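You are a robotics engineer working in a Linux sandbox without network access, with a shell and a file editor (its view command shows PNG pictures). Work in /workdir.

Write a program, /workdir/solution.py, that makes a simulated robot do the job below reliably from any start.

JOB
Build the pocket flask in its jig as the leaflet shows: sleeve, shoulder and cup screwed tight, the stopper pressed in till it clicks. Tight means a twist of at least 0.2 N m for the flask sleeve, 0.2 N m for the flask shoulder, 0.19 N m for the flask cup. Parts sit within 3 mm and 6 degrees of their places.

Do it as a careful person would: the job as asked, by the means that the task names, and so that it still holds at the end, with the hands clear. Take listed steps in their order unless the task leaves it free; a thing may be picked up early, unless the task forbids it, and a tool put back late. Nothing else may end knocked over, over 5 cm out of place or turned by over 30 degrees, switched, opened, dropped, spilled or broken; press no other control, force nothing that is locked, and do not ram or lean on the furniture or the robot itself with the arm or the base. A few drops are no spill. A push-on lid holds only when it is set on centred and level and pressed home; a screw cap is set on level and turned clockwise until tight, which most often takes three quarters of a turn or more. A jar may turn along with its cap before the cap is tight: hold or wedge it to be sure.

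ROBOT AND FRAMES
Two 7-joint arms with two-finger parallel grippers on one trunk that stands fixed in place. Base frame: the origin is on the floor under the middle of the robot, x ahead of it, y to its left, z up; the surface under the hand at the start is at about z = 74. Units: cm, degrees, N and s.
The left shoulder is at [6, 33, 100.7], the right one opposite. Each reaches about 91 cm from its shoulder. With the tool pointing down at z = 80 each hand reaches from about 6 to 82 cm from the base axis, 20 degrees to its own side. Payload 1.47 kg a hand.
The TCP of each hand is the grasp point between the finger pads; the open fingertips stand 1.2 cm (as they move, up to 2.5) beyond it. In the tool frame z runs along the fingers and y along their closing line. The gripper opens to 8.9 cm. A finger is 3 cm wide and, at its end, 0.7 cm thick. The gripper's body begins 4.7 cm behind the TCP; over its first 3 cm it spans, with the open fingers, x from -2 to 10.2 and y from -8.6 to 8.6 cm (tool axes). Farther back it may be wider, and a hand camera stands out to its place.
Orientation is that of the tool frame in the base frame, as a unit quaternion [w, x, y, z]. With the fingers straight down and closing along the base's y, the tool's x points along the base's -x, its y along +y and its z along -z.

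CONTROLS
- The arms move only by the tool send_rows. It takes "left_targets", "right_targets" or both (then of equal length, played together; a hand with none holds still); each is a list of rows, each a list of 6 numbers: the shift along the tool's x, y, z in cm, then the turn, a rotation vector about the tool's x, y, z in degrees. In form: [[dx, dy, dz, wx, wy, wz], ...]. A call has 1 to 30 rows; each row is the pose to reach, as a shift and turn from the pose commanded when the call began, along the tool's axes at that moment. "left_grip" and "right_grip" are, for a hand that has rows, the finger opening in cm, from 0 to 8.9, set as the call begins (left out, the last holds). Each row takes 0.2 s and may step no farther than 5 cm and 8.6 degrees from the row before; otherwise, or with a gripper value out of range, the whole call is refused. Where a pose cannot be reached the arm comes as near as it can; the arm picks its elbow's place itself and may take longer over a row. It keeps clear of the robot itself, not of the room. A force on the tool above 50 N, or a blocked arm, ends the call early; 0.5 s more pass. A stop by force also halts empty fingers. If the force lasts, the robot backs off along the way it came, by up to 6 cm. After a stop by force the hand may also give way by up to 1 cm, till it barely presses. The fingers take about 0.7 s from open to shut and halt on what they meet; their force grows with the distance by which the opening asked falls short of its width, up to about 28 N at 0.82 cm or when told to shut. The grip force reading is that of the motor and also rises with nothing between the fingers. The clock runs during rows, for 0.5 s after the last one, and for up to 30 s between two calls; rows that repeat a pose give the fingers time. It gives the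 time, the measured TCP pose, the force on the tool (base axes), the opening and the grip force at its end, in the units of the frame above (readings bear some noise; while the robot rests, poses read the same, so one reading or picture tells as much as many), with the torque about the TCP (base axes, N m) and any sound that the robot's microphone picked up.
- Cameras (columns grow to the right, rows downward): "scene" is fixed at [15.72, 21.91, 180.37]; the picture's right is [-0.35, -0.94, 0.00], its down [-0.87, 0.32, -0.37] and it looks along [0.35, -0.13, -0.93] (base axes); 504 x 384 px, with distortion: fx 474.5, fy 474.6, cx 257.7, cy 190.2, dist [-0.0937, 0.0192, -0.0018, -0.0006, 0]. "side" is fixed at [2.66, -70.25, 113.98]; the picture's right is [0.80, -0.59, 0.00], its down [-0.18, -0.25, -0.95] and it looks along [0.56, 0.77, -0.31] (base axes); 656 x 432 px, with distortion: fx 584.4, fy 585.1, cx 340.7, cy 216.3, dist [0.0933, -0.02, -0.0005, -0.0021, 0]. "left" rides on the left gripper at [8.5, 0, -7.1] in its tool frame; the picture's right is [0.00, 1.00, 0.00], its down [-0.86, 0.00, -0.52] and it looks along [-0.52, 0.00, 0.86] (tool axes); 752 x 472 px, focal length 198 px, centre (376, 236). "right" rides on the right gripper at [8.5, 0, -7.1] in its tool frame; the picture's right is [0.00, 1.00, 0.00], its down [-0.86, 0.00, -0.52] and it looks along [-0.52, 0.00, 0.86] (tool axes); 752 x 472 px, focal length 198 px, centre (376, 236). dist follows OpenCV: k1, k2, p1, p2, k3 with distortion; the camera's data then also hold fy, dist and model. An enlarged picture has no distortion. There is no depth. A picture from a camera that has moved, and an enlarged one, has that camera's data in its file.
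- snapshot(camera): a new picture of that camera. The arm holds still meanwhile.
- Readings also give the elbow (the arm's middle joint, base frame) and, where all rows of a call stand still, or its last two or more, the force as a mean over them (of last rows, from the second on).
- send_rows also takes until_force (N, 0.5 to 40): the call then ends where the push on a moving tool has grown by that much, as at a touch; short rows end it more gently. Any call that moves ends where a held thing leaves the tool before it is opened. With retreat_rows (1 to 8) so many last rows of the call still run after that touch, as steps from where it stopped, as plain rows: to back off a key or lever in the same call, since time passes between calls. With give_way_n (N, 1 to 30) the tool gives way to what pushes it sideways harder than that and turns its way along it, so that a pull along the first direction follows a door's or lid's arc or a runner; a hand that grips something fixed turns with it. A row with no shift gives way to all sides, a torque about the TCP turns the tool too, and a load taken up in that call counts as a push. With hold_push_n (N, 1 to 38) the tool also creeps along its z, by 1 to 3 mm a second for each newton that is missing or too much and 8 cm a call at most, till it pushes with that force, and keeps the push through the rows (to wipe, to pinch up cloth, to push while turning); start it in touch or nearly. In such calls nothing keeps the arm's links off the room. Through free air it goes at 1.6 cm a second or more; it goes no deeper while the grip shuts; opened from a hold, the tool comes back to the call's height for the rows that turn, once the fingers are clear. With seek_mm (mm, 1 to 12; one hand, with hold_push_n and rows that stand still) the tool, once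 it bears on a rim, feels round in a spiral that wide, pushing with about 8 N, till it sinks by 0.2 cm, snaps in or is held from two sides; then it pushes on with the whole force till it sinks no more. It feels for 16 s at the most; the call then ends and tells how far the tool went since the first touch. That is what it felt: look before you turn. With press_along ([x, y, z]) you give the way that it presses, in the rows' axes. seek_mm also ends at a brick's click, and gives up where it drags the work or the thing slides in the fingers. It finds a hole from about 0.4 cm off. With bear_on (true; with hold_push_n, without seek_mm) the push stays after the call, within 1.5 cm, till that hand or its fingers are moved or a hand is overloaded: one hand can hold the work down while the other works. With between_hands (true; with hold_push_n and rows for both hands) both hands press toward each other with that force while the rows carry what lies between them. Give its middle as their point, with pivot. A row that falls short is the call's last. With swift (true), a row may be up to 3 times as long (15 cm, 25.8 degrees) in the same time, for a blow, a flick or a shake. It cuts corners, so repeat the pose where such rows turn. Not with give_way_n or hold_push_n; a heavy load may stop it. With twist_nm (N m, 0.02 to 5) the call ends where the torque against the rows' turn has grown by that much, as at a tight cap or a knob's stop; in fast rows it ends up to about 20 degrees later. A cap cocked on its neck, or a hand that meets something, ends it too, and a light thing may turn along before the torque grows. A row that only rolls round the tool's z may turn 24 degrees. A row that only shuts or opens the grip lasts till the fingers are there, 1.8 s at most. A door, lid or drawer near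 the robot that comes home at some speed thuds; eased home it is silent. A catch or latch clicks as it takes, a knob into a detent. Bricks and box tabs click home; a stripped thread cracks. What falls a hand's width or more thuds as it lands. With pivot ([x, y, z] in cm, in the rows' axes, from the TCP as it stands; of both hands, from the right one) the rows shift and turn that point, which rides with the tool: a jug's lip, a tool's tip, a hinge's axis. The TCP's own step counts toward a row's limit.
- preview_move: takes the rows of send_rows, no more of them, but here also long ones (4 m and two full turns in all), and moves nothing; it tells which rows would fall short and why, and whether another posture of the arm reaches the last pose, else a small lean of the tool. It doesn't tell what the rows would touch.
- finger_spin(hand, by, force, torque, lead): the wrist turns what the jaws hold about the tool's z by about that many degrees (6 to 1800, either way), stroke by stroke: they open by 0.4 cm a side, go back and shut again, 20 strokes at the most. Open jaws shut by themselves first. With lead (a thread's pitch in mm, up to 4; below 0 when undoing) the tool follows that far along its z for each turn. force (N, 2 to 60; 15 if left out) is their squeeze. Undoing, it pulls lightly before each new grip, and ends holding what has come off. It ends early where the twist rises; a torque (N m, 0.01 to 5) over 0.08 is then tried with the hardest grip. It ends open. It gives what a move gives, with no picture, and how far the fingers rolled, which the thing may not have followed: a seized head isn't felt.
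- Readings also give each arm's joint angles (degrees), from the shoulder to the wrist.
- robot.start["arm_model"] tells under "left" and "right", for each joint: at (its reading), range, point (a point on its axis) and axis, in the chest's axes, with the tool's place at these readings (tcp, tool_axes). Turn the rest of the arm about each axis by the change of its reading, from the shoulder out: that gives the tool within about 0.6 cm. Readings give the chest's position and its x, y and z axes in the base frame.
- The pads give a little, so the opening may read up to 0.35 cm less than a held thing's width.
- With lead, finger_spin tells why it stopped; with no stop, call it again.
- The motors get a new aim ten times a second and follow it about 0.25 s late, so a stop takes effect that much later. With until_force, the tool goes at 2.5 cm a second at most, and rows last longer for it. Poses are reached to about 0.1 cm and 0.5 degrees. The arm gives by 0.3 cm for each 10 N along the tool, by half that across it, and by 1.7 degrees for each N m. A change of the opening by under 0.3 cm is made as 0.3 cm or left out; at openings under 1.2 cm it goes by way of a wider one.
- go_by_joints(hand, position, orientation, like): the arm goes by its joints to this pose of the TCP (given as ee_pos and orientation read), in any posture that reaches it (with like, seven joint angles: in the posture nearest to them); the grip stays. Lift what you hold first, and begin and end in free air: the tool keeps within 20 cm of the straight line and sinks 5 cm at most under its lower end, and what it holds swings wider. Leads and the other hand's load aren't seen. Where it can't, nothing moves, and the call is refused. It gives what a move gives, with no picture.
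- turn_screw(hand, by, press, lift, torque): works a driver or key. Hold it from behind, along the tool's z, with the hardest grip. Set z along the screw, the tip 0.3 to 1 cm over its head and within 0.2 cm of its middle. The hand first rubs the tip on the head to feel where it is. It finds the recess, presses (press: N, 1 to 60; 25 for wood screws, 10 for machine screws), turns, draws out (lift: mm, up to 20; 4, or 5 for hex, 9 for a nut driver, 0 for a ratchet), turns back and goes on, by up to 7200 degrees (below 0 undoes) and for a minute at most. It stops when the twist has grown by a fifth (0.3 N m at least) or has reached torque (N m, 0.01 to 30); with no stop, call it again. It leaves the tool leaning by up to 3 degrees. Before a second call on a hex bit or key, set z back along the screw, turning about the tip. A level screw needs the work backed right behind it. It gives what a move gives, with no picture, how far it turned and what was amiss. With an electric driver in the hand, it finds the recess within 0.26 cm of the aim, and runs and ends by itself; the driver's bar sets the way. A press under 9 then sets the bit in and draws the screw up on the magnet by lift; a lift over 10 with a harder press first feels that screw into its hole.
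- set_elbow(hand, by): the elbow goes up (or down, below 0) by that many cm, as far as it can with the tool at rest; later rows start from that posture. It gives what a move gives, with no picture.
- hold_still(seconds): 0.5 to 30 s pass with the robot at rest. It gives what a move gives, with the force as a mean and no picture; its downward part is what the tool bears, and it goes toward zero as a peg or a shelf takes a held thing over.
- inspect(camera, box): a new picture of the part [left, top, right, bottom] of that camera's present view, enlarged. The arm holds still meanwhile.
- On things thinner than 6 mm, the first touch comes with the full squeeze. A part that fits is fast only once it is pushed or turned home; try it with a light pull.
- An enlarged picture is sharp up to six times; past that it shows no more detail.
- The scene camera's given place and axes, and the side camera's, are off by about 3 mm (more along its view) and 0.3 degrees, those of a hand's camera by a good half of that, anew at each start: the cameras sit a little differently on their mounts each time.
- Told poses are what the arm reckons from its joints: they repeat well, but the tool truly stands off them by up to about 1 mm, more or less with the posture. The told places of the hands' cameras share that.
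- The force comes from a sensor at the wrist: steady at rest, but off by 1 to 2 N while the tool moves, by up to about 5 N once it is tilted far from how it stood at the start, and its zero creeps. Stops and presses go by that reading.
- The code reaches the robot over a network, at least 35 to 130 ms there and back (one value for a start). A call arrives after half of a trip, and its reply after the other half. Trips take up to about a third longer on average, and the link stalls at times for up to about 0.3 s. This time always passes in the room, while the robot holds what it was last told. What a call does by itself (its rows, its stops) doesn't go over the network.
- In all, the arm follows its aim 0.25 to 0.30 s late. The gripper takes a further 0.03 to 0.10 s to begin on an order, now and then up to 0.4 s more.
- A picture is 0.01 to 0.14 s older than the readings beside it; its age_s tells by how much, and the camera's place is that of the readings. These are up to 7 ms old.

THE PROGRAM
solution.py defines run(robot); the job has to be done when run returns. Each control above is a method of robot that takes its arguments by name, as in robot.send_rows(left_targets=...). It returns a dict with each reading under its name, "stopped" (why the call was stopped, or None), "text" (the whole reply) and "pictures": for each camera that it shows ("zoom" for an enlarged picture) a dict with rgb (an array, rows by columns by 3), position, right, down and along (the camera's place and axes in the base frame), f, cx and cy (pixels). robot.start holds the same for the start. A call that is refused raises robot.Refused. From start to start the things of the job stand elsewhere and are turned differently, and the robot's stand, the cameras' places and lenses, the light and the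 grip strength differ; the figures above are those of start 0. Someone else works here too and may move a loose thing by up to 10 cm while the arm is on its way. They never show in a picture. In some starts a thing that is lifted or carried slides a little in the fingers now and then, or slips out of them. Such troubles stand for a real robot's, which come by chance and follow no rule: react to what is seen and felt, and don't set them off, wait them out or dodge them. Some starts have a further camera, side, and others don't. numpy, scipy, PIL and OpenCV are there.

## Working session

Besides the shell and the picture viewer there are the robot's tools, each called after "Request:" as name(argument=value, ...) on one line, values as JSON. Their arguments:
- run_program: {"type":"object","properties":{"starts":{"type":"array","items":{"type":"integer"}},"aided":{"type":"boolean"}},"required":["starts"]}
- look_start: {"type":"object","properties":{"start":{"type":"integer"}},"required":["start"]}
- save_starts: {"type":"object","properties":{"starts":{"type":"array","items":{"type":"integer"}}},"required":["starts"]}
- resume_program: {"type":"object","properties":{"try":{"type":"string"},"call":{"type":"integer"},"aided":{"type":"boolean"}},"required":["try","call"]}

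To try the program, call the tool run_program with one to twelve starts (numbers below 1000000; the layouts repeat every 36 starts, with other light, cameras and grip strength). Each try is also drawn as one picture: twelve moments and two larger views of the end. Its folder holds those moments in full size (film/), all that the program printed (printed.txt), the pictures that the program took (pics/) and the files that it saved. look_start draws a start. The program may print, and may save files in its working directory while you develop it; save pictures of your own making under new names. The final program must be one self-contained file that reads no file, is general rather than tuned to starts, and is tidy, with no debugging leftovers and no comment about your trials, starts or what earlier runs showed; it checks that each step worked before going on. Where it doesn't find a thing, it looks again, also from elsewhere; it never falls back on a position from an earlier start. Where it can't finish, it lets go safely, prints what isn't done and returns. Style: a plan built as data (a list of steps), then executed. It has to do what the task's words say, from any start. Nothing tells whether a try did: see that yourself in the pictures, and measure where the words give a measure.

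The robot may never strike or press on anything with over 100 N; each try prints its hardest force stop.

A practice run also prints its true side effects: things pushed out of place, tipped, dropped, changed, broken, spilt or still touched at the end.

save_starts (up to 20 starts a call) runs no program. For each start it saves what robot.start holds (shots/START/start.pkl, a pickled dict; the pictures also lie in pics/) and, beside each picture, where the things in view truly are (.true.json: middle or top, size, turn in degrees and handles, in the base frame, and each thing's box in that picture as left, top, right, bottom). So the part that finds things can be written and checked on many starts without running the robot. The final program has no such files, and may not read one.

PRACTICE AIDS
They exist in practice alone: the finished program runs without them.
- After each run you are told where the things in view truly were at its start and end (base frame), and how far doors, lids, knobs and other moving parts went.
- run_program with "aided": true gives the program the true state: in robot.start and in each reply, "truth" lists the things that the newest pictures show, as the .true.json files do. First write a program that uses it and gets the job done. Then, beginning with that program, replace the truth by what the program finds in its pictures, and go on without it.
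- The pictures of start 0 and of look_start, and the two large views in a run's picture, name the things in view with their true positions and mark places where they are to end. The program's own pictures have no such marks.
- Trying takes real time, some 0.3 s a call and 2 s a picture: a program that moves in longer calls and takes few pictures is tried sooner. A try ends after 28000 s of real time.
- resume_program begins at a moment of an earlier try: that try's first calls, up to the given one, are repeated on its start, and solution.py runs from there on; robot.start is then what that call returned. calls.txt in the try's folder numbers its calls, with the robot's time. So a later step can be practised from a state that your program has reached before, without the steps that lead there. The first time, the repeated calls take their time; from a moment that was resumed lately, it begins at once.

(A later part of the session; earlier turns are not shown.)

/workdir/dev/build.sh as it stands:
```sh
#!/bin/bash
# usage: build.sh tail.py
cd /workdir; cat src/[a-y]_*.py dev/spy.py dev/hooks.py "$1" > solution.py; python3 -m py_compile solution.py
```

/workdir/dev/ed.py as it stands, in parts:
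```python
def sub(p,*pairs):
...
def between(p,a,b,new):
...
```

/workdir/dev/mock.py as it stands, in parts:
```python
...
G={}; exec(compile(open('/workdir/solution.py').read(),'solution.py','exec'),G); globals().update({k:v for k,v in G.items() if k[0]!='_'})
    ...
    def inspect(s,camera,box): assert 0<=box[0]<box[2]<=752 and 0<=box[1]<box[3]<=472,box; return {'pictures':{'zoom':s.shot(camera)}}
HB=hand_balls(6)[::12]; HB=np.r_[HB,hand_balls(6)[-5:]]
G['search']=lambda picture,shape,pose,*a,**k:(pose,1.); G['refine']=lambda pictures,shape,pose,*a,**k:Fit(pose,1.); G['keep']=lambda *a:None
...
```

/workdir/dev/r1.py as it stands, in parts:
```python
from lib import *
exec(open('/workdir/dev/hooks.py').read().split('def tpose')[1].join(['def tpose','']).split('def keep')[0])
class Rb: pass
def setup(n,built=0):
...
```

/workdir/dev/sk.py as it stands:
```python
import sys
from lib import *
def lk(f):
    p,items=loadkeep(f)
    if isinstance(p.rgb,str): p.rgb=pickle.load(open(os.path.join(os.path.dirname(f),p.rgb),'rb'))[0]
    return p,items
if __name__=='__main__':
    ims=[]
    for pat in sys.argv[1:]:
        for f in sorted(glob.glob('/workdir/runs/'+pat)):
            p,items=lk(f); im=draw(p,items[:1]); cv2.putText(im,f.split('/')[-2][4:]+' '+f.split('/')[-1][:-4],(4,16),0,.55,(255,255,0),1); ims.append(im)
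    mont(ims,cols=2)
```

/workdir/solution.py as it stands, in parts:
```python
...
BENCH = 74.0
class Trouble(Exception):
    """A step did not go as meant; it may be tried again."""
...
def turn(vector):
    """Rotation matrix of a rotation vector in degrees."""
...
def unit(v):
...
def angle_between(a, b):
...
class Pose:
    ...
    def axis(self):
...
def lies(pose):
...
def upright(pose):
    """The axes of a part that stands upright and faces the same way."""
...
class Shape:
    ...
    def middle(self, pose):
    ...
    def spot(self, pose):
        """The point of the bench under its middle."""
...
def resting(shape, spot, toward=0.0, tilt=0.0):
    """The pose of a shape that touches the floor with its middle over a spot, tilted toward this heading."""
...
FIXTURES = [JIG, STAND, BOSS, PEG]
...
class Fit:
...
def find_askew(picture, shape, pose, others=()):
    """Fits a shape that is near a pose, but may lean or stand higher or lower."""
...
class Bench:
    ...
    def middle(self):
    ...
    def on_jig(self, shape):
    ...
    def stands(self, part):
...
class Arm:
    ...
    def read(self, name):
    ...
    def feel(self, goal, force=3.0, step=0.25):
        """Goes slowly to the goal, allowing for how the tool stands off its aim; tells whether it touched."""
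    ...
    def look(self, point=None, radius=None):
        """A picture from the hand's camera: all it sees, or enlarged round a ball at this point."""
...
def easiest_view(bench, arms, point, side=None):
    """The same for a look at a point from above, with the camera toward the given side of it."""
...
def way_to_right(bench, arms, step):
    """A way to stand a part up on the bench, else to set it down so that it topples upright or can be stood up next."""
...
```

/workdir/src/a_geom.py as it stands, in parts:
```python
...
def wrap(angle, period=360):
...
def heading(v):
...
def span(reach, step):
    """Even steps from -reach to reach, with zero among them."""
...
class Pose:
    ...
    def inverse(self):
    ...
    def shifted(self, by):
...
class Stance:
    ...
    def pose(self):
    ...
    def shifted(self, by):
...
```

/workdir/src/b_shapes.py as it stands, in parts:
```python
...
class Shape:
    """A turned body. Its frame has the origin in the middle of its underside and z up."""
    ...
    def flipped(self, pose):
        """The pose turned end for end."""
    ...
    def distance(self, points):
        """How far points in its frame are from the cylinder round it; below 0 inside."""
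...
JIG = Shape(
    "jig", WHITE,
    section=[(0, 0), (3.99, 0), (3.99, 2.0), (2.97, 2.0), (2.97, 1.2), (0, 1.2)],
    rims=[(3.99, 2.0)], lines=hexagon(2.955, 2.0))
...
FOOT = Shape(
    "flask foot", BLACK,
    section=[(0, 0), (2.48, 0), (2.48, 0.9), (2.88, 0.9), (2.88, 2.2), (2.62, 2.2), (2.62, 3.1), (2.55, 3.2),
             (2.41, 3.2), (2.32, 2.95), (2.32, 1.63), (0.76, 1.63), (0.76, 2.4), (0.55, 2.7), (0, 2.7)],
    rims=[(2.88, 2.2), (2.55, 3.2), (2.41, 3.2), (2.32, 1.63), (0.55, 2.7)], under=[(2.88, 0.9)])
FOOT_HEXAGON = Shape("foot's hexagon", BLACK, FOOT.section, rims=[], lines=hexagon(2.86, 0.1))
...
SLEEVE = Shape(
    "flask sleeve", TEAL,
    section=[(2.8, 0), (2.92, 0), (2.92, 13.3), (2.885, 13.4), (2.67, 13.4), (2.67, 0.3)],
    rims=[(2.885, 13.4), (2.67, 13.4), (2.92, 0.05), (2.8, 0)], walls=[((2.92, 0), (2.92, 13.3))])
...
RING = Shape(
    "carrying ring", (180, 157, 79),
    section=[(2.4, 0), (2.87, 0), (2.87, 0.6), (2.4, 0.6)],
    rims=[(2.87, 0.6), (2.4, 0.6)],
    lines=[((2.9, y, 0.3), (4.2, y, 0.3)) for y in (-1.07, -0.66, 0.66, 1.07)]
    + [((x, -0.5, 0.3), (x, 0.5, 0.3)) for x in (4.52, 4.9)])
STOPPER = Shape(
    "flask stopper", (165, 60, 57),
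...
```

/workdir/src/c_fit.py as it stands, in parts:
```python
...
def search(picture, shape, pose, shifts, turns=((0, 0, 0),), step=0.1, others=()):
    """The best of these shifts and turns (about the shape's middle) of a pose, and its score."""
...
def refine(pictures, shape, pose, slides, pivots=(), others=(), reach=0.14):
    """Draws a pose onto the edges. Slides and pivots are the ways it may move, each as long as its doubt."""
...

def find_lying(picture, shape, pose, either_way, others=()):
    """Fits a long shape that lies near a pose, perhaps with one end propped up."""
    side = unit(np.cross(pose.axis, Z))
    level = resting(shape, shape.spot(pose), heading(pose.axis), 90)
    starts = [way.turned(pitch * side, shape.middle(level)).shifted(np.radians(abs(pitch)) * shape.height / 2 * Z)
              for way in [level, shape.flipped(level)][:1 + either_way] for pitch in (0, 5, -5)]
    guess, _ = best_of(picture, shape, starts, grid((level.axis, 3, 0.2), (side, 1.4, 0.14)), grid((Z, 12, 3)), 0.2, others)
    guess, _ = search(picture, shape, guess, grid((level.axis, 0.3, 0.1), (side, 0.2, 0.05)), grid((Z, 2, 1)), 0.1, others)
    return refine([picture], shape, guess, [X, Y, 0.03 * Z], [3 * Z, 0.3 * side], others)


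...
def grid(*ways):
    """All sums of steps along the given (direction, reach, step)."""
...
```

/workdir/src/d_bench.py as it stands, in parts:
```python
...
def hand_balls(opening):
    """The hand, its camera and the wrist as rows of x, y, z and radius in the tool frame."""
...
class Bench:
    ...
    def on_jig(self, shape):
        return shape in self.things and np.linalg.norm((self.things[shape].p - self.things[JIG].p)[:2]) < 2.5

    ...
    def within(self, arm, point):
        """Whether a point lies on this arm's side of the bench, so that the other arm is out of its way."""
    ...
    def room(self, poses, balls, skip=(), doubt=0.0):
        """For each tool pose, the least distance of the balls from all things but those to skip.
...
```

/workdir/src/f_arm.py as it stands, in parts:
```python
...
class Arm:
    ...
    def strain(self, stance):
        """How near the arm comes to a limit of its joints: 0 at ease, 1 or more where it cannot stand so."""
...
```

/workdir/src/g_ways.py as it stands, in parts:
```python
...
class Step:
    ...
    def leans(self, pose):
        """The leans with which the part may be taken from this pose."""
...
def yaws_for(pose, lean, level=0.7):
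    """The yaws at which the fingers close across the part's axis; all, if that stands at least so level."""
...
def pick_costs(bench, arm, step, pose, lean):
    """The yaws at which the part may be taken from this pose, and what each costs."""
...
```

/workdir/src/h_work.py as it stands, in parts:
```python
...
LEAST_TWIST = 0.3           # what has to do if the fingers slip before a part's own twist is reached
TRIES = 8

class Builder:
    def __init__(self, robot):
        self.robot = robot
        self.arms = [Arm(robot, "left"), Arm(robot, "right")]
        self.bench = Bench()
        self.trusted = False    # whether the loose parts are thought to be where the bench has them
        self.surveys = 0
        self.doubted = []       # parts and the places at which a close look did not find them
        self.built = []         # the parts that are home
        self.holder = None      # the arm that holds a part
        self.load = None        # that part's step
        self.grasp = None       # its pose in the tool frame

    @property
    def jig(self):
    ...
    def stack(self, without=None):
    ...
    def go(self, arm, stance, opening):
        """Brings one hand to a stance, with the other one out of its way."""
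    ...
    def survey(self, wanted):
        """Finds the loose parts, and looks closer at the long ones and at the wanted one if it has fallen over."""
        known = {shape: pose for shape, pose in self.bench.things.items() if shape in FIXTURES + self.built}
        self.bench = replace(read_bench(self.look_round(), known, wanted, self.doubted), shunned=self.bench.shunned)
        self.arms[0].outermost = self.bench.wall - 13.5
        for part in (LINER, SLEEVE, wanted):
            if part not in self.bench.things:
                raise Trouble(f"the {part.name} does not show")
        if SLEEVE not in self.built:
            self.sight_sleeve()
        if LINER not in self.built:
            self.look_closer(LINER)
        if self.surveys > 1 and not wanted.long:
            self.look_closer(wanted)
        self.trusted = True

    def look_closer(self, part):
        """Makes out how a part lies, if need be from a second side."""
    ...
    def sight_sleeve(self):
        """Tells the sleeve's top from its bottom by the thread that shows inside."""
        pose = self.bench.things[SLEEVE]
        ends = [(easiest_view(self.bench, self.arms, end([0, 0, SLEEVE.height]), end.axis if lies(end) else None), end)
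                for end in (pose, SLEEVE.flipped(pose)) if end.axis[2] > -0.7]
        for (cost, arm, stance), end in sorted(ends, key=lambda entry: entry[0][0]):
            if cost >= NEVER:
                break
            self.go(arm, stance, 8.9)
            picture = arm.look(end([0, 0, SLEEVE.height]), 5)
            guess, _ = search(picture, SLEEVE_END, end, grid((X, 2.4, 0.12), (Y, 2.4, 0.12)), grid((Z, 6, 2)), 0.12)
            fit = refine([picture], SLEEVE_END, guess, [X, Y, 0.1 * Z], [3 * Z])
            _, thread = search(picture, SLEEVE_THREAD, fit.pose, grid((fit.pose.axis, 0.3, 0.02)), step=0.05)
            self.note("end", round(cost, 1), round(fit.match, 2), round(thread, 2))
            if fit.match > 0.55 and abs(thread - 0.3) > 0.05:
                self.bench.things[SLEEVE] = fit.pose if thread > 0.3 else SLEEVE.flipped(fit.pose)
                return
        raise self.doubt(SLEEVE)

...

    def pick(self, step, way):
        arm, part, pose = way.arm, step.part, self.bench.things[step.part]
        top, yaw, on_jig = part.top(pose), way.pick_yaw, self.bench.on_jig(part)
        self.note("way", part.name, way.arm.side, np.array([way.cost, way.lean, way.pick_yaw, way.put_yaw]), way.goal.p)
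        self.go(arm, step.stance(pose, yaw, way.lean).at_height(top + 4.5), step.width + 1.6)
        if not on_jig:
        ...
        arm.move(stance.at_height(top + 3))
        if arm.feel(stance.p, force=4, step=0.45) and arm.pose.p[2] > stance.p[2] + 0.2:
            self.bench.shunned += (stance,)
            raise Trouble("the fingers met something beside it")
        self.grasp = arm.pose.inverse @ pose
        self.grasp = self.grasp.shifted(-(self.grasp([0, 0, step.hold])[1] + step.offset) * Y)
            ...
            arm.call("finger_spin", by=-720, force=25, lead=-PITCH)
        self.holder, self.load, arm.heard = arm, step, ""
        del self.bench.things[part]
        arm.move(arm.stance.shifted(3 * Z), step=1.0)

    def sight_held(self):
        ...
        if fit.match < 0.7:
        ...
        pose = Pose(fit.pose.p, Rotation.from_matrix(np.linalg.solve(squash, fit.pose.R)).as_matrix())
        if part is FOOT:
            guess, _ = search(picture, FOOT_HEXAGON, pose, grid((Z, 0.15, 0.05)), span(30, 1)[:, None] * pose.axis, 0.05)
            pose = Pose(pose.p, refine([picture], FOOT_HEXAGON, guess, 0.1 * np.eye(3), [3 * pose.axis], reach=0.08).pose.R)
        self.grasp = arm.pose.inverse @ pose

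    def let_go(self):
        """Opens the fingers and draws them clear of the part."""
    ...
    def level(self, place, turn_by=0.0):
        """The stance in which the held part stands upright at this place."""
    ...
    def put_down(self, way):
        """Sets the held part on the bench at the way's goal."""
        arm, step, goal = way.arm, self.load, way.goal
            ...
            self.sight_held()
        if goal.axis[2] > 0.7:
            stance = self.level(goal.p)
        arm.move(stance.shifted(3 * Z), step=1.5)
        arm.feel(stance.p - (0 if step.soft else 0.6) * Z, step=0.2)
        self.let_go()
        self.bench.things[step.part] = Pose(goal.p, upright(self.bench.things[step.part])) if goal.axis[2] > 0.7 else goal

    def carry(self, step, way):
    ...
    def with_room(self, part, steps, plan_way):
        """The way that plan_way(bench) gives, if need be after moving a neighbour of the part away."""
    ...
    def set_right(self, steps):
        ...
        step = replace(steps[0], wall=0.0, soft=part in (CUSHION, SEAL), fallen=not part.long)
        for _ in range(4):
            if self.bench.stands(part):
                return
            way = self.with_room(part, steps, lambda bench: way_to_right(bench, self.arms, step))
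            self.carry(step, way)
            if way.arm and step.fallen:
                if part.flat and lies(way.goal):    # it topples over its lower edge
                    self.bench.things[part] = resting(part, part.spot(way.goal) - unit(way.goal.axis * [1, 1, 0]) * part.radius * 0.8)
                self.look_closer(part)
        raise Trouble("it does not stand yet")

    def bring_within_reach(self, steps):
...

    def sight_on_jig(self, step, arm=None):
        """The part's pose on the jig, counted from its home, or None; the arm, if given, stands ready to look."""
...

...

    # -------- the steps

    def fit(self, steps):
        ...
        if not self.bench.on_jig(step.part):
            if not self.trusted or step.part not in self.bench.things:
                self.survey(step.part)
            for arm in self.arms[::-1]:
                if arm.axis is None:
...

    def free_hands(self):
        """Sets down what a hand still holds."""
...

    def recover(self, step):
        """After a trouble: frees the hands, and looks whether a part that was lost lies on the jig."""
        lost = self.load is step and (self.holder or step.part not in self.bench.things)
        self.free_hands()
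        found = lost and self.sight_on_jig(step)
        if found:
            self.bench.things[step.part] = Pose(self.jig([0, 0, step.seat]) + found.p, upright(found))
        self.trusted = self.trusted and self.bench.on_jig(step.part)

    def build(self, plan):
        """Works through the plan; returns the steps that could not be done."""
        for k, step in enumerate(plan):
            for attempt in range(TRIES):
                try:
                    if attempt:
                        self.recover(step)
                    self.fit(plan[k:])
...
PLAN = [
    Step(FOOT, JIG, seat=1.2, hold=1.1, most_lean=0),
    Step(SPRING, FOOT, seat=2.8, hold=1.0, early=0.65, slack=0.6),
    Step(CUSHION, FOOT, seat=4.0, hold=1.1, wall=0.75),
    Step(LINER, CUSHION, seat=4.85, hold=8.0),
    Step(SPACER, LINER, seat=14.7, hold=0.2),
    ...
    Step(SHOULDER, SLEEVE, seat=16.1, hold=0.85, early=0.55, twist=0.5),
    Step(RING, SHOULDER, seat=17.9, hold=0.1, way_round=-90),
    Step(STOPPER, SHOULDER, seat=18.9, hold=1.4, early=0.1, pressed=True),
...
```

```bash
cd /workdir; cat dev/ed.py; cat > /tmp/p.py <<'E'
import sys; sys.path.insert(0,'/workdir/dev')
from ed import *
sub('/workdir/src/b_shapes.py',
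('''STOPPER = Shape(''','''RING_LOOP = replace(RING, rims=[])
STOPPER = Shape('''))
sub('/workdir/src/c_fit.py',
('''def find_lying(''','''def find_facing(picture, shape, pose, others=()):
    """Turns the pose of the foot or the ring about its axis until its hexagon or its loop fits."""
    key, reach, give = (FOOT_HEXAGON, 30, 0.1) if shape is FOOT else (RING_LOOP, 180, 0.02)
    guess, _ = search(picture, key, pose, grid((Z, 0.15, 0.05)), span(reach, 1)[:, None] * pose.axis, 0.05, others)
    return Pose(pose.p, refine([picture], key, guess, give * np.eye(3), [3 * pose.axis], others, reach=0.08).pose.R)


def find_lying('''))
E
python3 /tmp/p.py; cat > dev/g1.py <<'E'
from sk import *
for f in sorted(glob.glob('/workdir/runs/0[12]*/k*carrying_ring_sight_[oh]*.pkl')):
    p,items=lk(f); pose=items[0][1]; t=time.time(); q=find_facing(p,RING,pose,items[1:]); dt=time.time()-t
    a=[search(p,RING_LOOP,pose,grid((Z,.15,.05)),[y*pose.axis],.05,items[1:])[1] for y in range(-180,180,2)]; a=np.array(a); k=a.argmax(); far=np.abs(wrap(np.arange(180)*2-k*2))>6
    print(f.split('/')[-2],f.split('_')[-1][:4],'%.1f -> %.1f'%(heading(pose.R[:,0]),heading(q.R[:,0])),'best %.2f other %.2f'%(a.max(),a[far].max()),'m %.2f'%refine([p],RING,q,[.1*X,.1*Y,.1*Z],[3*Z],items[1:]).match,'%.1fs'%dt)
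E
cd dev; python3 g1.py
```

```text
def sub(p,*pairs):
    p='/workdir/src/'+p; s=open(p).read()
    for a,b in pairs:
        assert s.count(a)==1,(p,s.count(a),a)
        s=s.replace(a,b)
    open(p,'w').write(s)
def between(p,a,b,new):
    p='/workdir/src/'+p; s=open(p).read(); i=s.index(a); j=s.index(b,i) if b else len(s)
    open(p,'w').write(s[:i]+new+s[j:])Traceback (most recent call last):
  File "/tmp/p.py", line 3, in <module>
    sub('/workdir/src/b_shapes.py',
    ~~~^^^^^^^^^^^^^^^^^^^^^^^^^^^^
    ('''STOPPER = Shape(''','''RING_LOOP = replace(RING, rims=[])
    ^^^^^^^^^^^^^^^^^^^^^^^^^^^^^^^^^^^^^^^^^^^^^^^^^^^^^^^^^^^^^
    STOPPER = Shape('''))
    ^^^^^^^^^^^^^^^^^^^^^
  File "/workdir/dev/ed.py", line 2, in sub
    p='/workdir/src/'+p; s=open(p).read()
                           ~~~~^^^
FileNotFoundError: [Errno 2] No such file or directory: '/workdir/src//workdir/src/b_shapes.py'
Traceback (most recent call last):
  File "/workdir/dev/g1.py", line 3, in <module>
    p,items=lk(f); pose=items[0][1]; t=time.time(); q=find_facing(p,RING,pose,items[1:]); dt=time.time()-t
                                                      ^^^^^^^^^^^
NameError: name 'find_facing' is not defined. Did you mean: 'find_lying'?
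```

```bash
cd /workdir; sed -i "s#/workdir/src/##" /tmp/p.py; python3 /tmp/p.py; cd dev; python3 g1.py
```

```text
014_start9 held -91.1 -> -91.1 best 0.55 other 0.25 m 0.92 0.2s
014_start9 held -91.2 -> -90.8 best 0.53 other 0.24 m 0.92 0.2s
016_start10 held -91.5 -> -91.0 best 0.61 other 0.34 m 0.87 0.2s
016_start16 held -89.7 -> -90.7 best 0.46 other 0.35 m 0.76 0.2s
016_start4 held -91.3 -> -91.4 best 0.57 other 0.26 m 0.93 0.2s
023_start109 held -89.4 -> -91.6 best 0.52 other 0.30 m 0.84 0.2s
023_start109 jig. -89.8 -> -89.8 best 0.58 other 0.32 m 0.66 0.5s
023_start110 held -89.8 -> -90.8 best 0.67 other 0.29 m 0.78 0.2s
023_start110 jig. -89.3 -> -89.6 best 0.58 other 0.30 m 0.71 0.5s
023_start119 held -90.2 -> -91.2 best 0.55 other 0.27 m 0.85 0.2s
023_start119 jig. -90.5 -> -91.7 best 0.51 other 0.28 m 0.76 0.5s
023_start120 held -91.4 -> -91.0 best 0.57 other 0.29 m 0.88 0.2s
023_start120 held -91.4 -> -66.4 best 0.14 other 0.10 m 0.26 0.1s
023_start120 held -90.9 -> -90.9 best 0.50 other 0.27 m 0.74 0.2s
023_start120 jig. -90.8 -> -98.3 best 0.53 other 0.27 m 0.75 0.5s
023_start137 held -91.2 -> -90.2 best 0.60 other 0.38 m 0.84 0.2s
023_start137 jig. -90.0 -> -90.1 best 0.58 other 0.28 m 0.71 0.5s
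023_start138 held -89.8 -> -89.9 best 0.63 other 0.35 m 0.83 0.2s
023_start138 jig. -90.6 -> -92.2 best 0.62 other 0.31 m 0.73 0.5s
023_start141 held -92.1 -> -89.5 best 0.57 other 0.36 m 0.87 0.2s
023_start141 jig. -89.1 -> -87.7 best 0.57 other 0.29 m 0.67 0.5s
```

```bash
cd /workdir; cat > /tmp/p.py <<'E'
import sys; sys.path.insert(0,'/workdir/dev')
from ed import *
sub('h_work.py',
('TRIES = 8','TRIES = 10'),
('if fit.match > 0.55 and abs(thread - 0.3) > 0.05:','if fit.match > 0.48 and abs(thread - 0.3) > 0.05:'),
('''        if part is FOOT:
            guess, _ = search(picture, FOOT_HEXAGON, pose, grid((Z, 0.15, 0.05)), span(30, 1)[:, None] * pose.axis, 0.05)
            pose = Pose(pose.p, refine([picture], FOOT_HEXAGON, guess, 0.1 * np.eye(3), [3 * pose.axis], reach=0.08).pose.R)
        self.grasp = arm.pose.inverse @ pose
''','''        self.grasp = arm.pose.inverse @ (find_facing(picture, part, pose) if part in (FOOT, RING) else pose)
'''),
('''        if arm.feel(stance.p, force=4, step=0.45) and arm.pose.p[2] > stance.p[2] + 0.2:
            self.bench.shunned += (stance,)
            raise Trouble("the fingers met something beside it")
''','''        if arm.feel(stance.p, force=4, step=0.45) and arm.pose.p[2] > stance.p[2] + 0.2:
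            raise self.shun(part, stance, "the fingers met something beside it")
'''),
('''            self.bench.shunned += (stance,)
            raise Trouble("the fingers do not hold it as meant")
''','''            raise self.shun(part, stance, "the fingers do not hold it as meant")
'''),
('''    def pick(self, step, way):
''','''    def shun(self, part, stance, why):
        """Notes that the part could not be taken from this stance, and that it has to be found anew."""
        self.bench.shunned += (stance,)
        self.stray = part if self.bench.on_jig(part) else None
        del self.bench.things[part]
        return Trouble(why)

    def pick(self, step, way):
'''),
('''        self.holder, self.load, arm.heard = arm, step, ""
''','''        self.holder, self.load, self.stray, arm.heard = arm, step, part, ""
'''),
('''        self.grasp = None       # its pose in the tool frame
''','''        self.grasp = None       # its pose in the tool frame
        self.stray = None       # the part that may have got onto the jig unseen
'''),
('''        """Sets the held part on the bench at the way's goal."""''','''        """Sets the held part down on the bench at the way's goal."""'''),
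('''        if goal.axis[2] > 0.7:
            stance = self.level(goal.p)
''','''        if goal.axis[2] > 0.99:
            stance = self.level(goal.p)
'''),
('''        arm.feel(stance.p - (0 if step.soft else 0.6) * Z, step=0.2)
        self.let_go()
        self.bench.things[step.part] = Pose(goal.p, upright(self.bench.things[step.part])) if goal.axis[2] > 0.7 else goal
''','''        arm.feel(stance.p - (0 if step.soft else 0.2 if step.fallen else 0.6) * Z, step=0.2)
        self.let_go()
        self.bench.things[step.part] = Pose(goal.p, upright(self.bench.things[step.part])) if goal.axis[2] > 0.99 else goal
        self.stray = None
'''),
('''        for _ in range(4):
            if self.bench.stands(part):
                return
            way = self.with_room(part, steps, lambda bench: way_to_right(bench, self.arms, step))
            self.carry(step, way)
            if way.arm and step.fallen:
                if part.flat and lies(way.goal):    # it topples over its lower edge
                    self.bench.things[part] = resting(part, part.spot(way.goal) - unit(way.goal.axis * [1, 1, 0]) * part.radius * 0.8)
                self.look_closer(part)
        raise Trouble("it does not stand yet")
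''','''        for moves_left in range(4, -1, -1):
            if self.bench.stands(part):
                return
            way = moves_left and self.with_room(part, steps, lambda bench: way_to_right(bench, self.arms, step))
            if not way or not way.arm:
                raise Trouble("it cannot be stood up")
            self.carry(step, way)
            if part.flat and lies(way.goal):    # it topples over its lower edge
                self.bench.things[part] = resting(part, part.spot(way.goal) - 0.8 * part.radius * unit(way.goal.axis * [1, 1, 0]))
            if step.fallen:
                self.look_closer(part)
'''),
)
between('h_work.py','    def sight_on_jig(','    # -------- the steps','''    def sight_on_jig(self, step, enough, arm=None):
        """Fits the part on the jig, from several sides until the match is enough; the arm, if given, stands ready to look."""
        part, others, best = step.part, self.stack(), Fit(self.jig, 0.0)
        for side in [None] * bool(arm) + [Y, -Y]:
            if side is not None:
                point = self.jig([0, 0, max(step.seat + part.height, self.bench.top - BENCH)])
                _, arm, stance = easiest_view(self.bench, self.arms, point, side)
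                self.go(arm, stance, 8.9)
            home = Pose(arm.axis + step.seat * Z, turn((step.way_round or 0) * Z))
            picture = arm.look(home([0, 0, part.height]), part.radius + 2)
            shifts = grid((X, 0.3, 0.05), (Y, 0.3, 0.05), (Z, 0.45, 0.15)) + 0.3 * Z
            guess, _ = search(picture, part, home, shifts, step=0.05, others=others)
            if part is RING:
                guess = find_facing(picture, part, guess, others)
            fit = refine([picture], part, guess, [X, Y, Z], [5 * X, 5 * Y, 3 * Z], others)
            if fit.match < 0.75:
                askew = find_askew(picture, part, Pose(home.p + 0.6 * Z, guess.R), others)
                fit = askew if askew.match > fit.match + 0.1 else fit
            off = part.middle(fit.pose) - part.middle(home)
            self.note("check", off, round(angle_between(fit.pose.axis, Z), 1), round(heading(fit.pose.R[:, 0]), 1), round(fit.match, 2))
            if fit.match > best.match and off[2] > -0.3:
                best = Fit(Pose(self.jig([0, 0, step.seat]) + off, fit.pose.R), fit.match)
            if best.match > enough:
                break
        return best

    def check(self, step, arm):
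        """Makes sure by eye that the part is home; if not, notes where on the jig it lies."""
        home, enough = Pose(self.jig([0, 0, step.seat]), turn((step.way_round or 0) * Z)), 0.7 if step.soft else 0.6
        fit = self.sight_on_jig(step, enough, arm)
        self.peek(step, "after")
        off, turned = fit.pose.p - home.p, step.way_round and wrap(heading(fit.pose.R[:, 0]) - step.way_round)
        if fit.match > enough:
            self.bench.things[step.part] = Pose(fit.pose.p, upright(fit.pose))
            if off[2] > step.slack or np.hypot(*off[:2]) > 0.35 or angle_between(fit.pose.axis, Z) > 4.5 or abs(turned or 0) > 2.7:
                raise Trouble("it sits askew")
        elif not (step.twist or step.pressed):      # those were felt to be home
            del self.bench.things[step.part]
            raise Trouble("it does not show on the jig")
        self.bench.things[step.part] = home

''')
between('h_work.py','    def recover(','    def build(','''    def recover(self, step):
        """After a trouble: frees the hands and finds the part, plainly on the jig, else on the bench, else dimly on the jig."""
        self.free_hands()
        if self.bench.on_jig(step.part):
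            return
        fit = self.sight_on_jig(step, 0.78) if self.stray is step.part else Fit(None, 0.0)
        self.stray = None
        if fit.match <= 0.78:
            try:
                return self.survey(step.part)
            except Trouble:
                if fit.match < 0.6:
                    raise
        self.bench.things[step.part] = Pose(fit.pose.p, upright(fit.pose))

''')
sub('h_work.py',
('''            if not self.trusted or step.part not in self.bench.things:
                self.survey(step.part)
''','''            if not self.trusted or step.part not in self.bench.things:
                self.survey(step.part)
'''),
('''        known = {shape: pose for shape, pose in self.bench.things.items() if shape in FIXTURES + self.built}
''','''        known = {shape: pose for shape, pose in self.bench.things.items() if shape in FIXTURES + self.built}
        self.trusted = False
'''),
('way_round=-90','way_round=-88.5'))
E
python3 /tmp/p.py; grep -n "trusted" src/h_work.py
cat > dev/final.sh <<'E'
#!/bin/bash
# the clean program: no notes, no peeks
cd /workdir; python3 - <<'P'
import glob,re
parts=[open(f).read().strip('\n') for f in sorted(glob.glob('/workdir/src/[a-y]_*.py'))]
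text='\n\n\n'.join(parts)+'\n'
text=''.join(l for l in text.splitlines(True) if not re.match(r'\s*self\.(note|peek)\(',l))
open('/workdir/solution.py','w').write(text)
P
python3 -m py_compile solution.py; python3 -m pyflakes solution.py 2>/dev/null; wc solution.py
E
chmod +x dev/final.sh; dev/final.sh
```

```text
14:        self.trusted = False    # whether the loose parts are thought to be where the bench has them
99:        self.trusted = False
111:        self.trusted = True
454:            if not self.trusted or step.part not in self.bench.things:
 1825 11422 92614 solution.py
```

```bash
cd /workdir; cat > /tmp/p.py <<'E'
import sys; sys.path.insert(0,'/workdir/dev')
from ed import *
sub('d_bench.py',
('''        return shape in self.things and np.linalg.norm(''','''        return {shape, JIG} <= self.things.keys() and np.linalg.norm('''))
E
python3 /tmp/p.py; cat dev/mock_extra.py; cat >> dev/mock_extra.py <<'E'
G['find_facing']=lambda picture,shape,pose,others=():pose
E
dev/build.sh dev/e8.py; (MK=a python3 dev/mock.py $(seq 0 17) > /tmp/ma.txt 2>&1 & MK=b python3 dev/mock.py $(seq 18 35) > /tmp/mb.txt 2>&1; wait); cat /tmp/ma.txt /tmp/mb.txt | cut -c1-200
```

```text
def _rb(pics,known,wanted=None,doubted=()):
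    b=true_bench(dict(m.T)); b.things.update(known); return b
G['_read']=_rb
flask foot: done
foot spring: done
liner cushion: done
glass liner: done
spacer ring: done
flask sleeve: done
neck seal: done
flask shoulder: done
carrying ring: done
flask stopper: done
inner beaker: done
flask cup: done
The flask is built.
0 calls 200 rows 1688 swings 11 10s      END
flask foot: done
foot spring: done
liner cushion: done
glass liner: done
spacer ring: done
flask sleeve: done
neck seal: done
flask shoulder: done
carrying ring: done
flask stopper: done
inner beaker: done
flask cup: done
The flask is built.
1 calls 235 rows 2038 swings 11 19s      END
flask foot: done
foot spring: done
liner cushion: done
glass liner: done
spacer ring: done
flask sleeve: done
neck seal: done
flask shoulder: done
carrying ring: done
flask stopper: done
inner beaker: done
flask cup: done
The flask is built.
2 calls 210 rows 1848 swings 10 15s      END
flask foot: done
foot spring: done
liner cushion: done
glass liner: done
spacer ring: done
flask sleeve: done
neck seal: done
flask shoulder: done
carrying ring: done
flask stopper: done
inner beaker: done
flask cup: done
The flask is built.
3 calls 208 rows 1820 swings 14 12s      END
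flask foot: done
foot spring: done
liner cushion: done
glass liner: done
spacer ring: done
flask sleeve: done
neck seal: done
flask shoulder: done
carrying ring: done
flask stopper: done
inner beaker: done
flask cup: done
The flask is built.
4 calls 204 rows 1755 swings 13 12s      END
flask foot: done
foot spring: done
liner cushion: done
glass liner: done
spacer ring: done
flask sleeve: done
neck seal: done
flask shoulder: done
carrying ring: done
flask stopper: done
inner beaker: done
flask cup: done
The flask is built.
5 calls 223 rows 1963 swings 11 14s      END
flask foot: done
foot spring: done
liner cushion: done
glass liner: done
spacer ring: done
flask sleeve: done
neck seal: done
flask shoulder: done
carrying ring: done
flask stopper: done
inner beaker: done
flask cup: done
The flask is built.
6 calls 220 rows 1909 swings 7 13s      END
flask foot: done
foot spring: done
liner cushion: done
glass liner: done
spacer ring: done
flask sleeve: done
neck seal: done
flask shoulder: done
carrying ring: done
flask stopper: done
inner beaker: done
flask cup: done
The flask is built.
7 calls 213 rows 1828 swings 13 13s      END
flask foot: done
foot spring: done
liner cushion: done
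glass liner: done
spacer ring: done
flask sleeve: done
neck seal: done
flask shoulder: done
carrying ring: done
flask stopper: done
inner beaker: done
flask cup: done
The flask is built.
8 calls 224 rows 1913 swings 9 13s      END
flask foot: done
foot spring: done
liner cushion: done
glass liner: done
spacer ring: done
flask sleeve: done
neck seal: done
flask shoulder: done
carrying ring: done
flask stopper: done
inner beaker: done
flask cup: done
The flask is built.
9 calls 197 rows 1627 swings 10 13s elbow -12.9(sleeve:ask/grip)     END
flask foot: done
foot spring: done
liner cushion: done
glass liner: done
spacer ring: done
flask sleeve: done
neck seal: done
flask shoulder: done
carrying ring: done
flask stopper: done
inner beaker: done
flask cup: done
The flask is built.
10 calls 204 rows 1663 swings 9 15s      END
flask foot: done
foot spring: done
liner cushion: done
glass liner: done
spacer ring: done
flask sleeve: done
neck seal: done
flask shoulder: done
carrying ring: done
flask stopper: done
inner beaker: done
flask cup: done
The flask is built.
11 calls 204 rows 1771 swings 11 13s      END
flask foot: done
foot spring: done
liner cushion: done
glass liner: done
spacer ring: done
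flask sleeve: done
neck seal: done
flask shoulder: done
carrying ring: done
flask stopper: done
inner beaker: done
flask cup: done
The flask is built.
12 calls 205 rows 1816 swings 11 13s      END
flask foot: done
foot spring: done
liner cushion: done
glass liner: done
spacer ring: done
flask sleeve: done
neck seal: done
flask shoulder: done
carrying ring: done
flask stopper: done
inner beaker: done
flask cup: done
The flask is built.
13 calls 201 rows 1699 swings 10 12s      END
flask foot: done
foot spring: done
liner cushion: done
glass liner: done
spacer ring: done
flask sleeve: done
neck seal: done
flask shoulder: done
carrying ring: done
flask stopper: done
inner beaker: done
flask cup: done
The flask is built.
14 calls 225 rows 1901 swings 8 15s      END
flask foot: done
foot spring: done
liner cushion: done
glass liner: done
spacer ring: done
flask sleeve: done
neck seal: done
flask shoulder: done
carrying ring: done
flask stopper: done
inner beaker: done
flask cup: done
The flask is built.
15 calls 212 rows 1755 swings 11 19s      END
flask foot: done
foot spring: done
liner cushion: done
glass liner: done
spacer ring: done
flask sleeve: done
neck seal: done
flask shoulder: done
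carrying ring: done
flask stopper: done
inner beaker: done
flask cup: done
The flask is built.
16 calls 220 rows 1876 swings 7 19s      END
flask foot: done
foot spring: done
liner cushion: done
glass liner: done
spacer ring: done
flask sleeve: done
neck seal: done
flask shoulder: done
carrying ring: done
flask stopper: done
inner beaker: done
flask cup: done
The flask is built.
17 calls 205 rows 1793 swings 12 13s      END
flask foot: done
foot spring: done
liner cushion: done
glass liner: done
spacer ring: done
flask sleeve: done
neck seal: done
flask shoulder: done
carrying ring: done
flask stopper: done
inner beaker: done
flask cup: done
The flask is built.
18 calls 214 rows 1822 swings 7 14s      END
flask foot: done
foot spring: done
liner cushion: done
glass liner: done
spacer ring: done
flask sleeve: done
neck seal: done
flask shoulder: done
carrying ring: done
flask stopper: done
inner beaker: done
flask cup: done
The flask is built.
19 calls 210 rows 1744 swings 8 12s      END
flask foot: done
foot spring: done
liner cushion: done
glass liner: done
spacer ring: done
flask sleeve: done
neck seal: done
flask shoulder: done
carrying ring: done
flask stopper: done
inner beaker: done
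flask cup: done
The flask is built.
20 calls 204 rows 1743 swings 9 12s      END
flask foot: done
foot spring: done
liner cushion: done
glass liner: done
spacer ring: done
flask sleeve: done
neck seal: done
flask shoulder: done
carrying ring: done
flask stopper: done
inner beaker: done
flask cup: done
The flask is built.
21 calls 211 rows 1880 swings 15 13s      END
flask foot: done
foot spring: done
liner cushion: done
glass liner: done
spacer ring: done
flask sleeve: done
neck seal: done
flask shoulder: done
carrying ring: done
flask stopper: done
inner beaker: done
flask cup: done
The flask is built.
22 calls 215 rows 1860 swings 10 11s      END
flask foot: done
foot spring: done
liner cushion: done
glass liner: done
spacer ring: done
flask sleeve: done
neck seal: done
flask shoulder: done
carrying ring: done
flask stopper: done
inner beaker: done
flask cup: done
The flask is built.
23 calls 238 rows 1987 swings 7 28s      END
flask foot: done
foot spring: done
liner cushion: done
glass liner: done
spacer ring: done
flask sleeve: done
neck seal: done
flask shoulder: done
carrying ring: done
flask stopper: done
inner beaker: done
flask cup: done
The flask is built.
24 calls 204 rows 1731 swings 10 15s      END
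flask foot: done
foot spring: done
liner cushion: done
glass liner: done
spacer ring: done
flask sleeve: done
neck seal: done
flask shoulder: done
carrying ring: done
flask stopper: done
inner beaker: done
flask cup: done
The flask is built.
25 calls 216 rows 1861 swings 10 17s      END
flask foot: done
foot spring: done
liner cushion: done
glass liner: done
spacer ring: done
flask sleeve: done
neck seal: done
flask shoulder: done
carrying ring: done
flask stopper: done
inner beaker: done
flask cup: done
The flask is built.
26 calls 202 rows 1735 swings 10 13s      END
flask foot: done
foot spring: done
liner cushion: done
glass liner: done
spacer ring: done
flask sleeve: done
neck seal: done
flask shoulder: done
carrying ring: done
flask stopper: done
inner beaker: done
flask cup: done
The flask is built.
27 calls 217 rows 1925 swings 9 18s      END
flask foot: done
foot spring: done
liner cushion: done
glass liner: done
spacer ring: done
flask sleeve: done
neck seal: done
flask shoulder: done
carrying ring: done
flask stopper: done
inner beaker: done
flask cup: done
The flask is built.
28 calls 205 rows 1771 swings 13 15s      END
flask foot: done
foot spring: done
liner cushion: done
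glass liner: done
spacer ring: done
flask sleeve: done
neck seal: done
flask shoulder: done
carrying ring: done
flask stopper: done
inner beaker: done
flask cup: done
The flask is built.
29 calls 236 rows 2051 swings 10 15s      END
flask foot: done
foot spring: done
liner cushion: done
glass liner: done
spacer ring: done
flask sleeve: it cannot be stood up
flask sleeve: it cannot be stood up
flask sleeve: it cannot be stood up
flask sleeve: it cannot be stood up
flask sleeve: it cannot be stood up
flask sleeve: it cannot be stood up
flask sleeve: it cannot be stood up
flask sleeve: it cannot be stood up
flask sleeve: it cannot be stood up
flask sleeve: it cannot be stood up
Not done: flask sleeve, neck seal, flask shoulder, carrying ring, flask stopper, inner beaker, flask cup
30 calls 289 rows 2895 swings 31 17s     gap 2.0(sleeve:ask/travel) END
flask foot: done
foot spring: done
liner cushion: done
glass liner: done
spacer ring: done
flask sleeve: done
neck seal: done
flask shoulder: done
carrying ring: done
flask stopper: done
inner beaker: done
flask cup: done
The flask is built.
31 calls 201 rows 1644 swings 14 14s      END
flask foot: done
foot spring: done
liner cushion: done
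glass liner: done
spacer ring: done
flask sleeve: done
neck seal: done
flask shoulder: done
carrying ring: done
flask stopper: done
inner beaker: done
flask cup: done
The flask is built.
32 calls 204 rows 1749 swings 13 14s      END
flask foot: done
foot spring: done
liner cushion: done
glass liner: done
spacer ring: done
flask sleeve: done
neck seal: done
flask shoulder: done
carrying ring: done
flask stopper: done
inner beaker: done
flask cup: done
The flask is built.
33 calls 242 rows 2128 swings 12 17s     gap 0.5(sleeve:ask/travel) END
flask foot: done
foot spring: done
liner cushion: done
glass liner: done
spacer ring: done
flask sleeve: done
neck seal: done
flask shoulder: done
carrying ring: done
flask stopper: done
inner beaker: done
flask cup: done
The flask is built.
34 calls 197 rows 1697 swings 10 14s      END
flask foot: done
foot spring: done
liner cushion: done
glass liner: done
spacer ring: done
flask sleeve: done
neck seal: done
flask shoulder: done
carrying ring: done
flask stopper: done
inner beaker: done
flask cup: done
The flask is built.
35 calls 215 rows 1906 swings 12 13s      END
```

```bash
cd /workdir; sed -i 's/^HB=hand_balls/G["print"]=lambda *a:None\nHB=hand_balls/' dev/mock.py; cd dev; cat > r3.py <<'E'
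from r1 import *
n=int(sys.argv[1]); b,arms=setup(n,5); st=replace(PLAN[5]); P=b.things[SLEEVE]; print('J',b.things[JIG].p,'sleeve',SLEEVE.middle(P),P.axis,'wall',b.wall)
for S,p in b.things.items():
    if S is not SLEEVE and S.distance(p.inverse(SLEEVE.middle(P)))<16: print(S.name,S.middle(p).round(1))
for pose in (P,SLEEVE.flipped(P)):
  for arm in arms:
    out=[]
    for lean in st.leans(pose):
        s=st.stance(pose,yaws_for(pose,lean)[0],lean); c=pick_costs(b,arm,st,pose,lean)[1][0]
        out.append('%d:t%.0f s%.1f r%.1f c%.0f'%(lean,s.tilt,max(arm.strain(s),arm.strain(s.shifted(5*Z))),b.room([s.pose],hand_balls(7.44),[SLEEVE])[0],c))
    if b.within(arm,pose.p): print(arm.side,*out,sep=' | ')
  b.things[SLEEVE]=pose; w=way_to_right(b,arms,st); print('way',w.cost,w.lean,w.goal and w.goal.axis)
E
python3 r3.py 30; grep -n "way \|TROUBLE" /tmp/mockb/log.txt | head -0; diff <(sed -n '/^def way_to_right/,/^def spots_beside/p' ../src_bak_ctx/g_ways.py) /dev/null | cut -c1-150
```

```text
J [56.45 14.   74.  ] sleeve [54.1  33.   76.92] [-0.982 -0.191  0.   ] wall 68.0
jig [56.4 14.  75. ]
round stand [61.4 30.3 75.4]
neck seal [45.3 38.4 74.4]
left | 45:t-45 s3.6 r1.8 c127 | 55:t-35 s3.8 r1.8 c129 | 65:t-25 s3.5 r1.8 c125 | 75:t-15 s1.7 r1.8 c107 | 85:t-5 s1.3 r2.0 c104 | 95:t5 s1.3 r2.1 c104 | 105:t15 s1.4 r2.4 c104 | 115:t25 s1.4 r2.6 c105 | -45:t45 s3.6 r1.8 c127 | -55:t35 s3.8 r1.8 c129 | -65:t25 s3.5 r1.8 c125 | -75:t15 s1.7 r1.8 c107 | -85:t5 s0.7 r2.0 c2 | -95:t-5 s0.0 r2.1 c1 | -105:t-15 s0.0 r2.4 c1 | -115:t-25 s0.0 r2.6 c1
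way 4.049579437745332 -95 [ 0.738 -0.675  0.   ]
left | 45:t-45 s1.4 r-1.2 c104 | 55:t-35 s0.0 r-1.1 c135 | 65:t-25 s0.0 r-0.9 c129 | 75:t-15 s0.0 r-0.7 c124 | 85:t-5 s0.0 r-0.4 c118 | 95:t5 s0.3 r-0.3 c116 | 105:t15 s1.3 r-0.3 c104 | 115:t25 s2.5 r-0.3 c112 | -45:t45 s1.4 r-1.2 c104 | -55:t35 s1.4 r-1.1 c105 | -65:t25 s1.4 r-0.9 c105 | -75:t15 s1.4 r-0.7 c104 | -85:t5 s1.4 r-0.4 c104 | -95:t-5 s1.3 r-0.3 c104 | -105:t-15 s1.3 r-0.3 c104 | -115:t-25 s2.5 r-0.3 c112
way 100.0 0.0 None
1,15d0
< def way_to_right(bench, arms, step):
<     """A way to stand a part up on the bench, else to lay it so that it can be stood up next."""
<     part, here = step.part, step.part.middle(bench.things[step.part])
<     way = choose_way(bench, arms, step, [Pose(spot) for spot in free_spots(bench, arms, part, here, part.radius)])
<     if way.cost < 5:
<         return way
<     goals = []
<     for spot in free_spots(bench, arms, part, here, np.hypot(part.radius, part.height / 2)):
<         arm = min(arms, key=lambda arm: np.linalg.norm(arm.shoulder - spot))
<         goals.append(laid(part, spot, heading(spot - arm.shoulder) - 55 * arm.sign))
<     other = choose_way(bench, arms, step, goals)
<     return other if other.cost + 3 < way.cost else way
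< 
< 
< def spots_beside(bench, arms, part, margin=0.0):
```

```bash
cd /workdir; MK=b python3 dev/mock.py 30 >/dev/null; grep "way \|TROUBLE" /tmp/mockb/log.txt | sed -n 6,14p | cut -c1-150;  MK=b python3 dev/mock.py 33 >/dev/null; grep "way \|TROUBLE" /tmp/mockb/log.txt | cut -c1-150 | head -16
```

```text
Traceback (most recent call last):
  File "/workdir/dev/mock.py", line 57, in <module>
    open('log.txt','w'); m=Mock(n); t=time.time(); G['run'](m)
                                                   ~~~~~~~~^^^
  File "solution.py", line 1907, in run
    _spy[0]=Spy(robot); _run(_spy[0]); log('END')
                        ~~~~^^^^^^^^^
  File "solution.py", line 1833, in run
    left = builder.build(PLAN)
  File "solution.py", line 1795, in build
    self.fit(plan[k:])
    ~~~~~~~~^^^^^^^^^^
  File "solution.py", line 1745, in fit
    self.survey(step.part)
    ~~~~~~~~~~~^^^^^^^^^^^
  File "solution.py", line 1390, in survey
    self.bench = replace(read_bench(self.look_round(), known, wanted, self.doubted), shunned=self.bench.shunned)
                         ~~~~~~~~~~^^^^^^^^^^^^^^^^^^^^^^^^^^^^^^^^^^^^^^^^^^^^^^^^
  File "solution.py", line 1902, in read_bench
    log('SURVEY',J[:2],'wall %.1f rack %.1f leaflet %.1f'%(b.wall-J[1],b.rack-J[1],b.leaflet-J[0]),*_found)
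    ~~~^^^^^^^^^^^^^^^^^^^^^^^^^^^^^^^^^^^^^^^^^^^^^^^^^^^^^^^^^^^^^^^^^^^^^^^^^^^^^^^^^^^^^^^^^^^^^^^^^^^^
  File "solution.py", line 1839, in log
    with open('log.txt','a') as f: print(*a,file=f)
                                   ~~~~~^^^^^^^^^^^
TypeError: <lambda>() got an unexpected keyword argument 'file'
Traceback (most recent call last):
  File "/workdir/dev/mock.py", line 57, in <module>
    open('log.txt','w'); m=Mock(n); t=time.time(); G['run'](m)
                                                   ~~~~~~~~^^^
  File "solution.py", line 1907, in run
    _spy[0]=Spy(robot); _run(_spy[0]); log('END')
                        ~~~~^^^^^^^^^
  File "solution.py", line 1833, in run
    left = builder.build(PLAN)
  File "solution.py", line 1795, in build
    self.fit(plan[k:])
    ~~~~~~~~^^^^^^^^^^
  File "solution.py", line 1745, in fit
    self.survey(step.part)
    ~~~~~~~~~~~^^^^^^^^^^^
  File "solution.py", line 1390, in survey
    self.bench = replace(read_bench(self.look_round(), known, wanted, self.doubted), shunned=self.bench.shunned)
                         ~~~~~~~~~~^^^^^^^^^^^^^^^^^^^^^^^^^^^^^^^^^^^^^^^^^^^^^^^^
  File "solution.py", line 1902, in read_bench
    log('SURVEY',J[:2],'wall %.1f rack %.1f leaflet %.1f'%(b.wall-J[1],b.rack-J[1],b.leaflet-J[0]),*_found)
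    ~~~^^^^^^^^^^^^^^^^^^^^^^^^^^^^^^^^^^^^^^^^^^^^^^^^^^^^^^^^^^^^^^^^^^^^^^^^^^^^^^^^^^^^^^^^^^^^^^^^^^^^
  File "solution.py", line 1839, in log
    with open('log.txt','a') as f: print(*a,file=f)
                                   ~~~~~^^^^^^^^^^^
TypeError: <lambda>() got an unexpected keyword argument 'file'
```

```bash
cd /workdir; sed -i 's/^G\["print"\]=.*/G["print"]=lambda *a,**k:print(*a,**k) if k else None/' dev/mock.py; MK=b python3 dev/mock.py 30 2>&1 | tail -1; grep "way \|TROUBLE" /tmp/mockb/log.txt | sed -n 6,12p | cut -c1-150;  MK=b python3 dev/mock.py 33 2>&1 | tail -1; grep "way \|TROUBLE" /tmp/mockb/log.txt | cut -c1-150 | head -12
```

```text
30 calls 289 rows 2895 swings 31 17s     gap 2.0(sleeve:ask/travel) END
 [144 0s] TROUBLE flask sleeve it cannot be stood up
 [180 0s] TROUBLE flask sleeve it cannot be stood up
 [213 0s] TROUBLE flask sleeve it cannot be stood up
 [245 0s] TROUBLE flask sleeve it cannot be stood up
 [279 0s] TROUBLE flask sleeve it cannot be stood up
 [313 0s] TROUBLE flask sleeve it cannot be stood up
 [347 0s] TROUBLE flask sleeve it cannot be stood up
33 calls 242 rows 2128 swings 12 18s     gap 0.5(sleeve:ask/travel) END
 [53 0s] way flask foot left [ 0.6  0.  20.  20. ] [66.45 -1.   75.2 ]
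 [71 0s] way foot spring right [ 0.614  0.    80.    80.   ] [66.45 -1.   76.8 ]
 [89 0s] way liner cushion left [ 0.574  0.    30.    30.   ] [66.45 -1.   78.  ]
 [107 0s] way glass liner left [  9.009 105.    124.    261.327] [ 49.508 -17.179  76.26 ]
 [121 0s] way glass liner right [  2.436  55.    261.327 310.   ] [50.45  5.   74.  ]
 [136 0s] way glass liner right [  0.913   0.    100.    100.   ] [66.45 -1.   78.85]
 [152 0s] way spacer ring left [  2.008   8.    120.    120.   ] [66.45 -1.   88.7 ]
 [169 0s] way flask sleeve left [  2.422  75.    224.    240.   ] [48.45 -5.   74.  ]
 [183 0s] way flask sleeve right [  2.984  15.    170.    170.   ] [66.45 -1.   77.4 ]
 [211 0s] way neck seal left [  3.201  15.    170.    170.   ] [66.45 -1.   90.75]
 [230 0s] way flask shoulder right [  1.924   8.    250.    250.   ] [66.45 -1.   90.1 ]
 [253 0s] way carrying ring right [  1.995   8.    240.    240.   ] [66.45 -1.   91.9 ]
```

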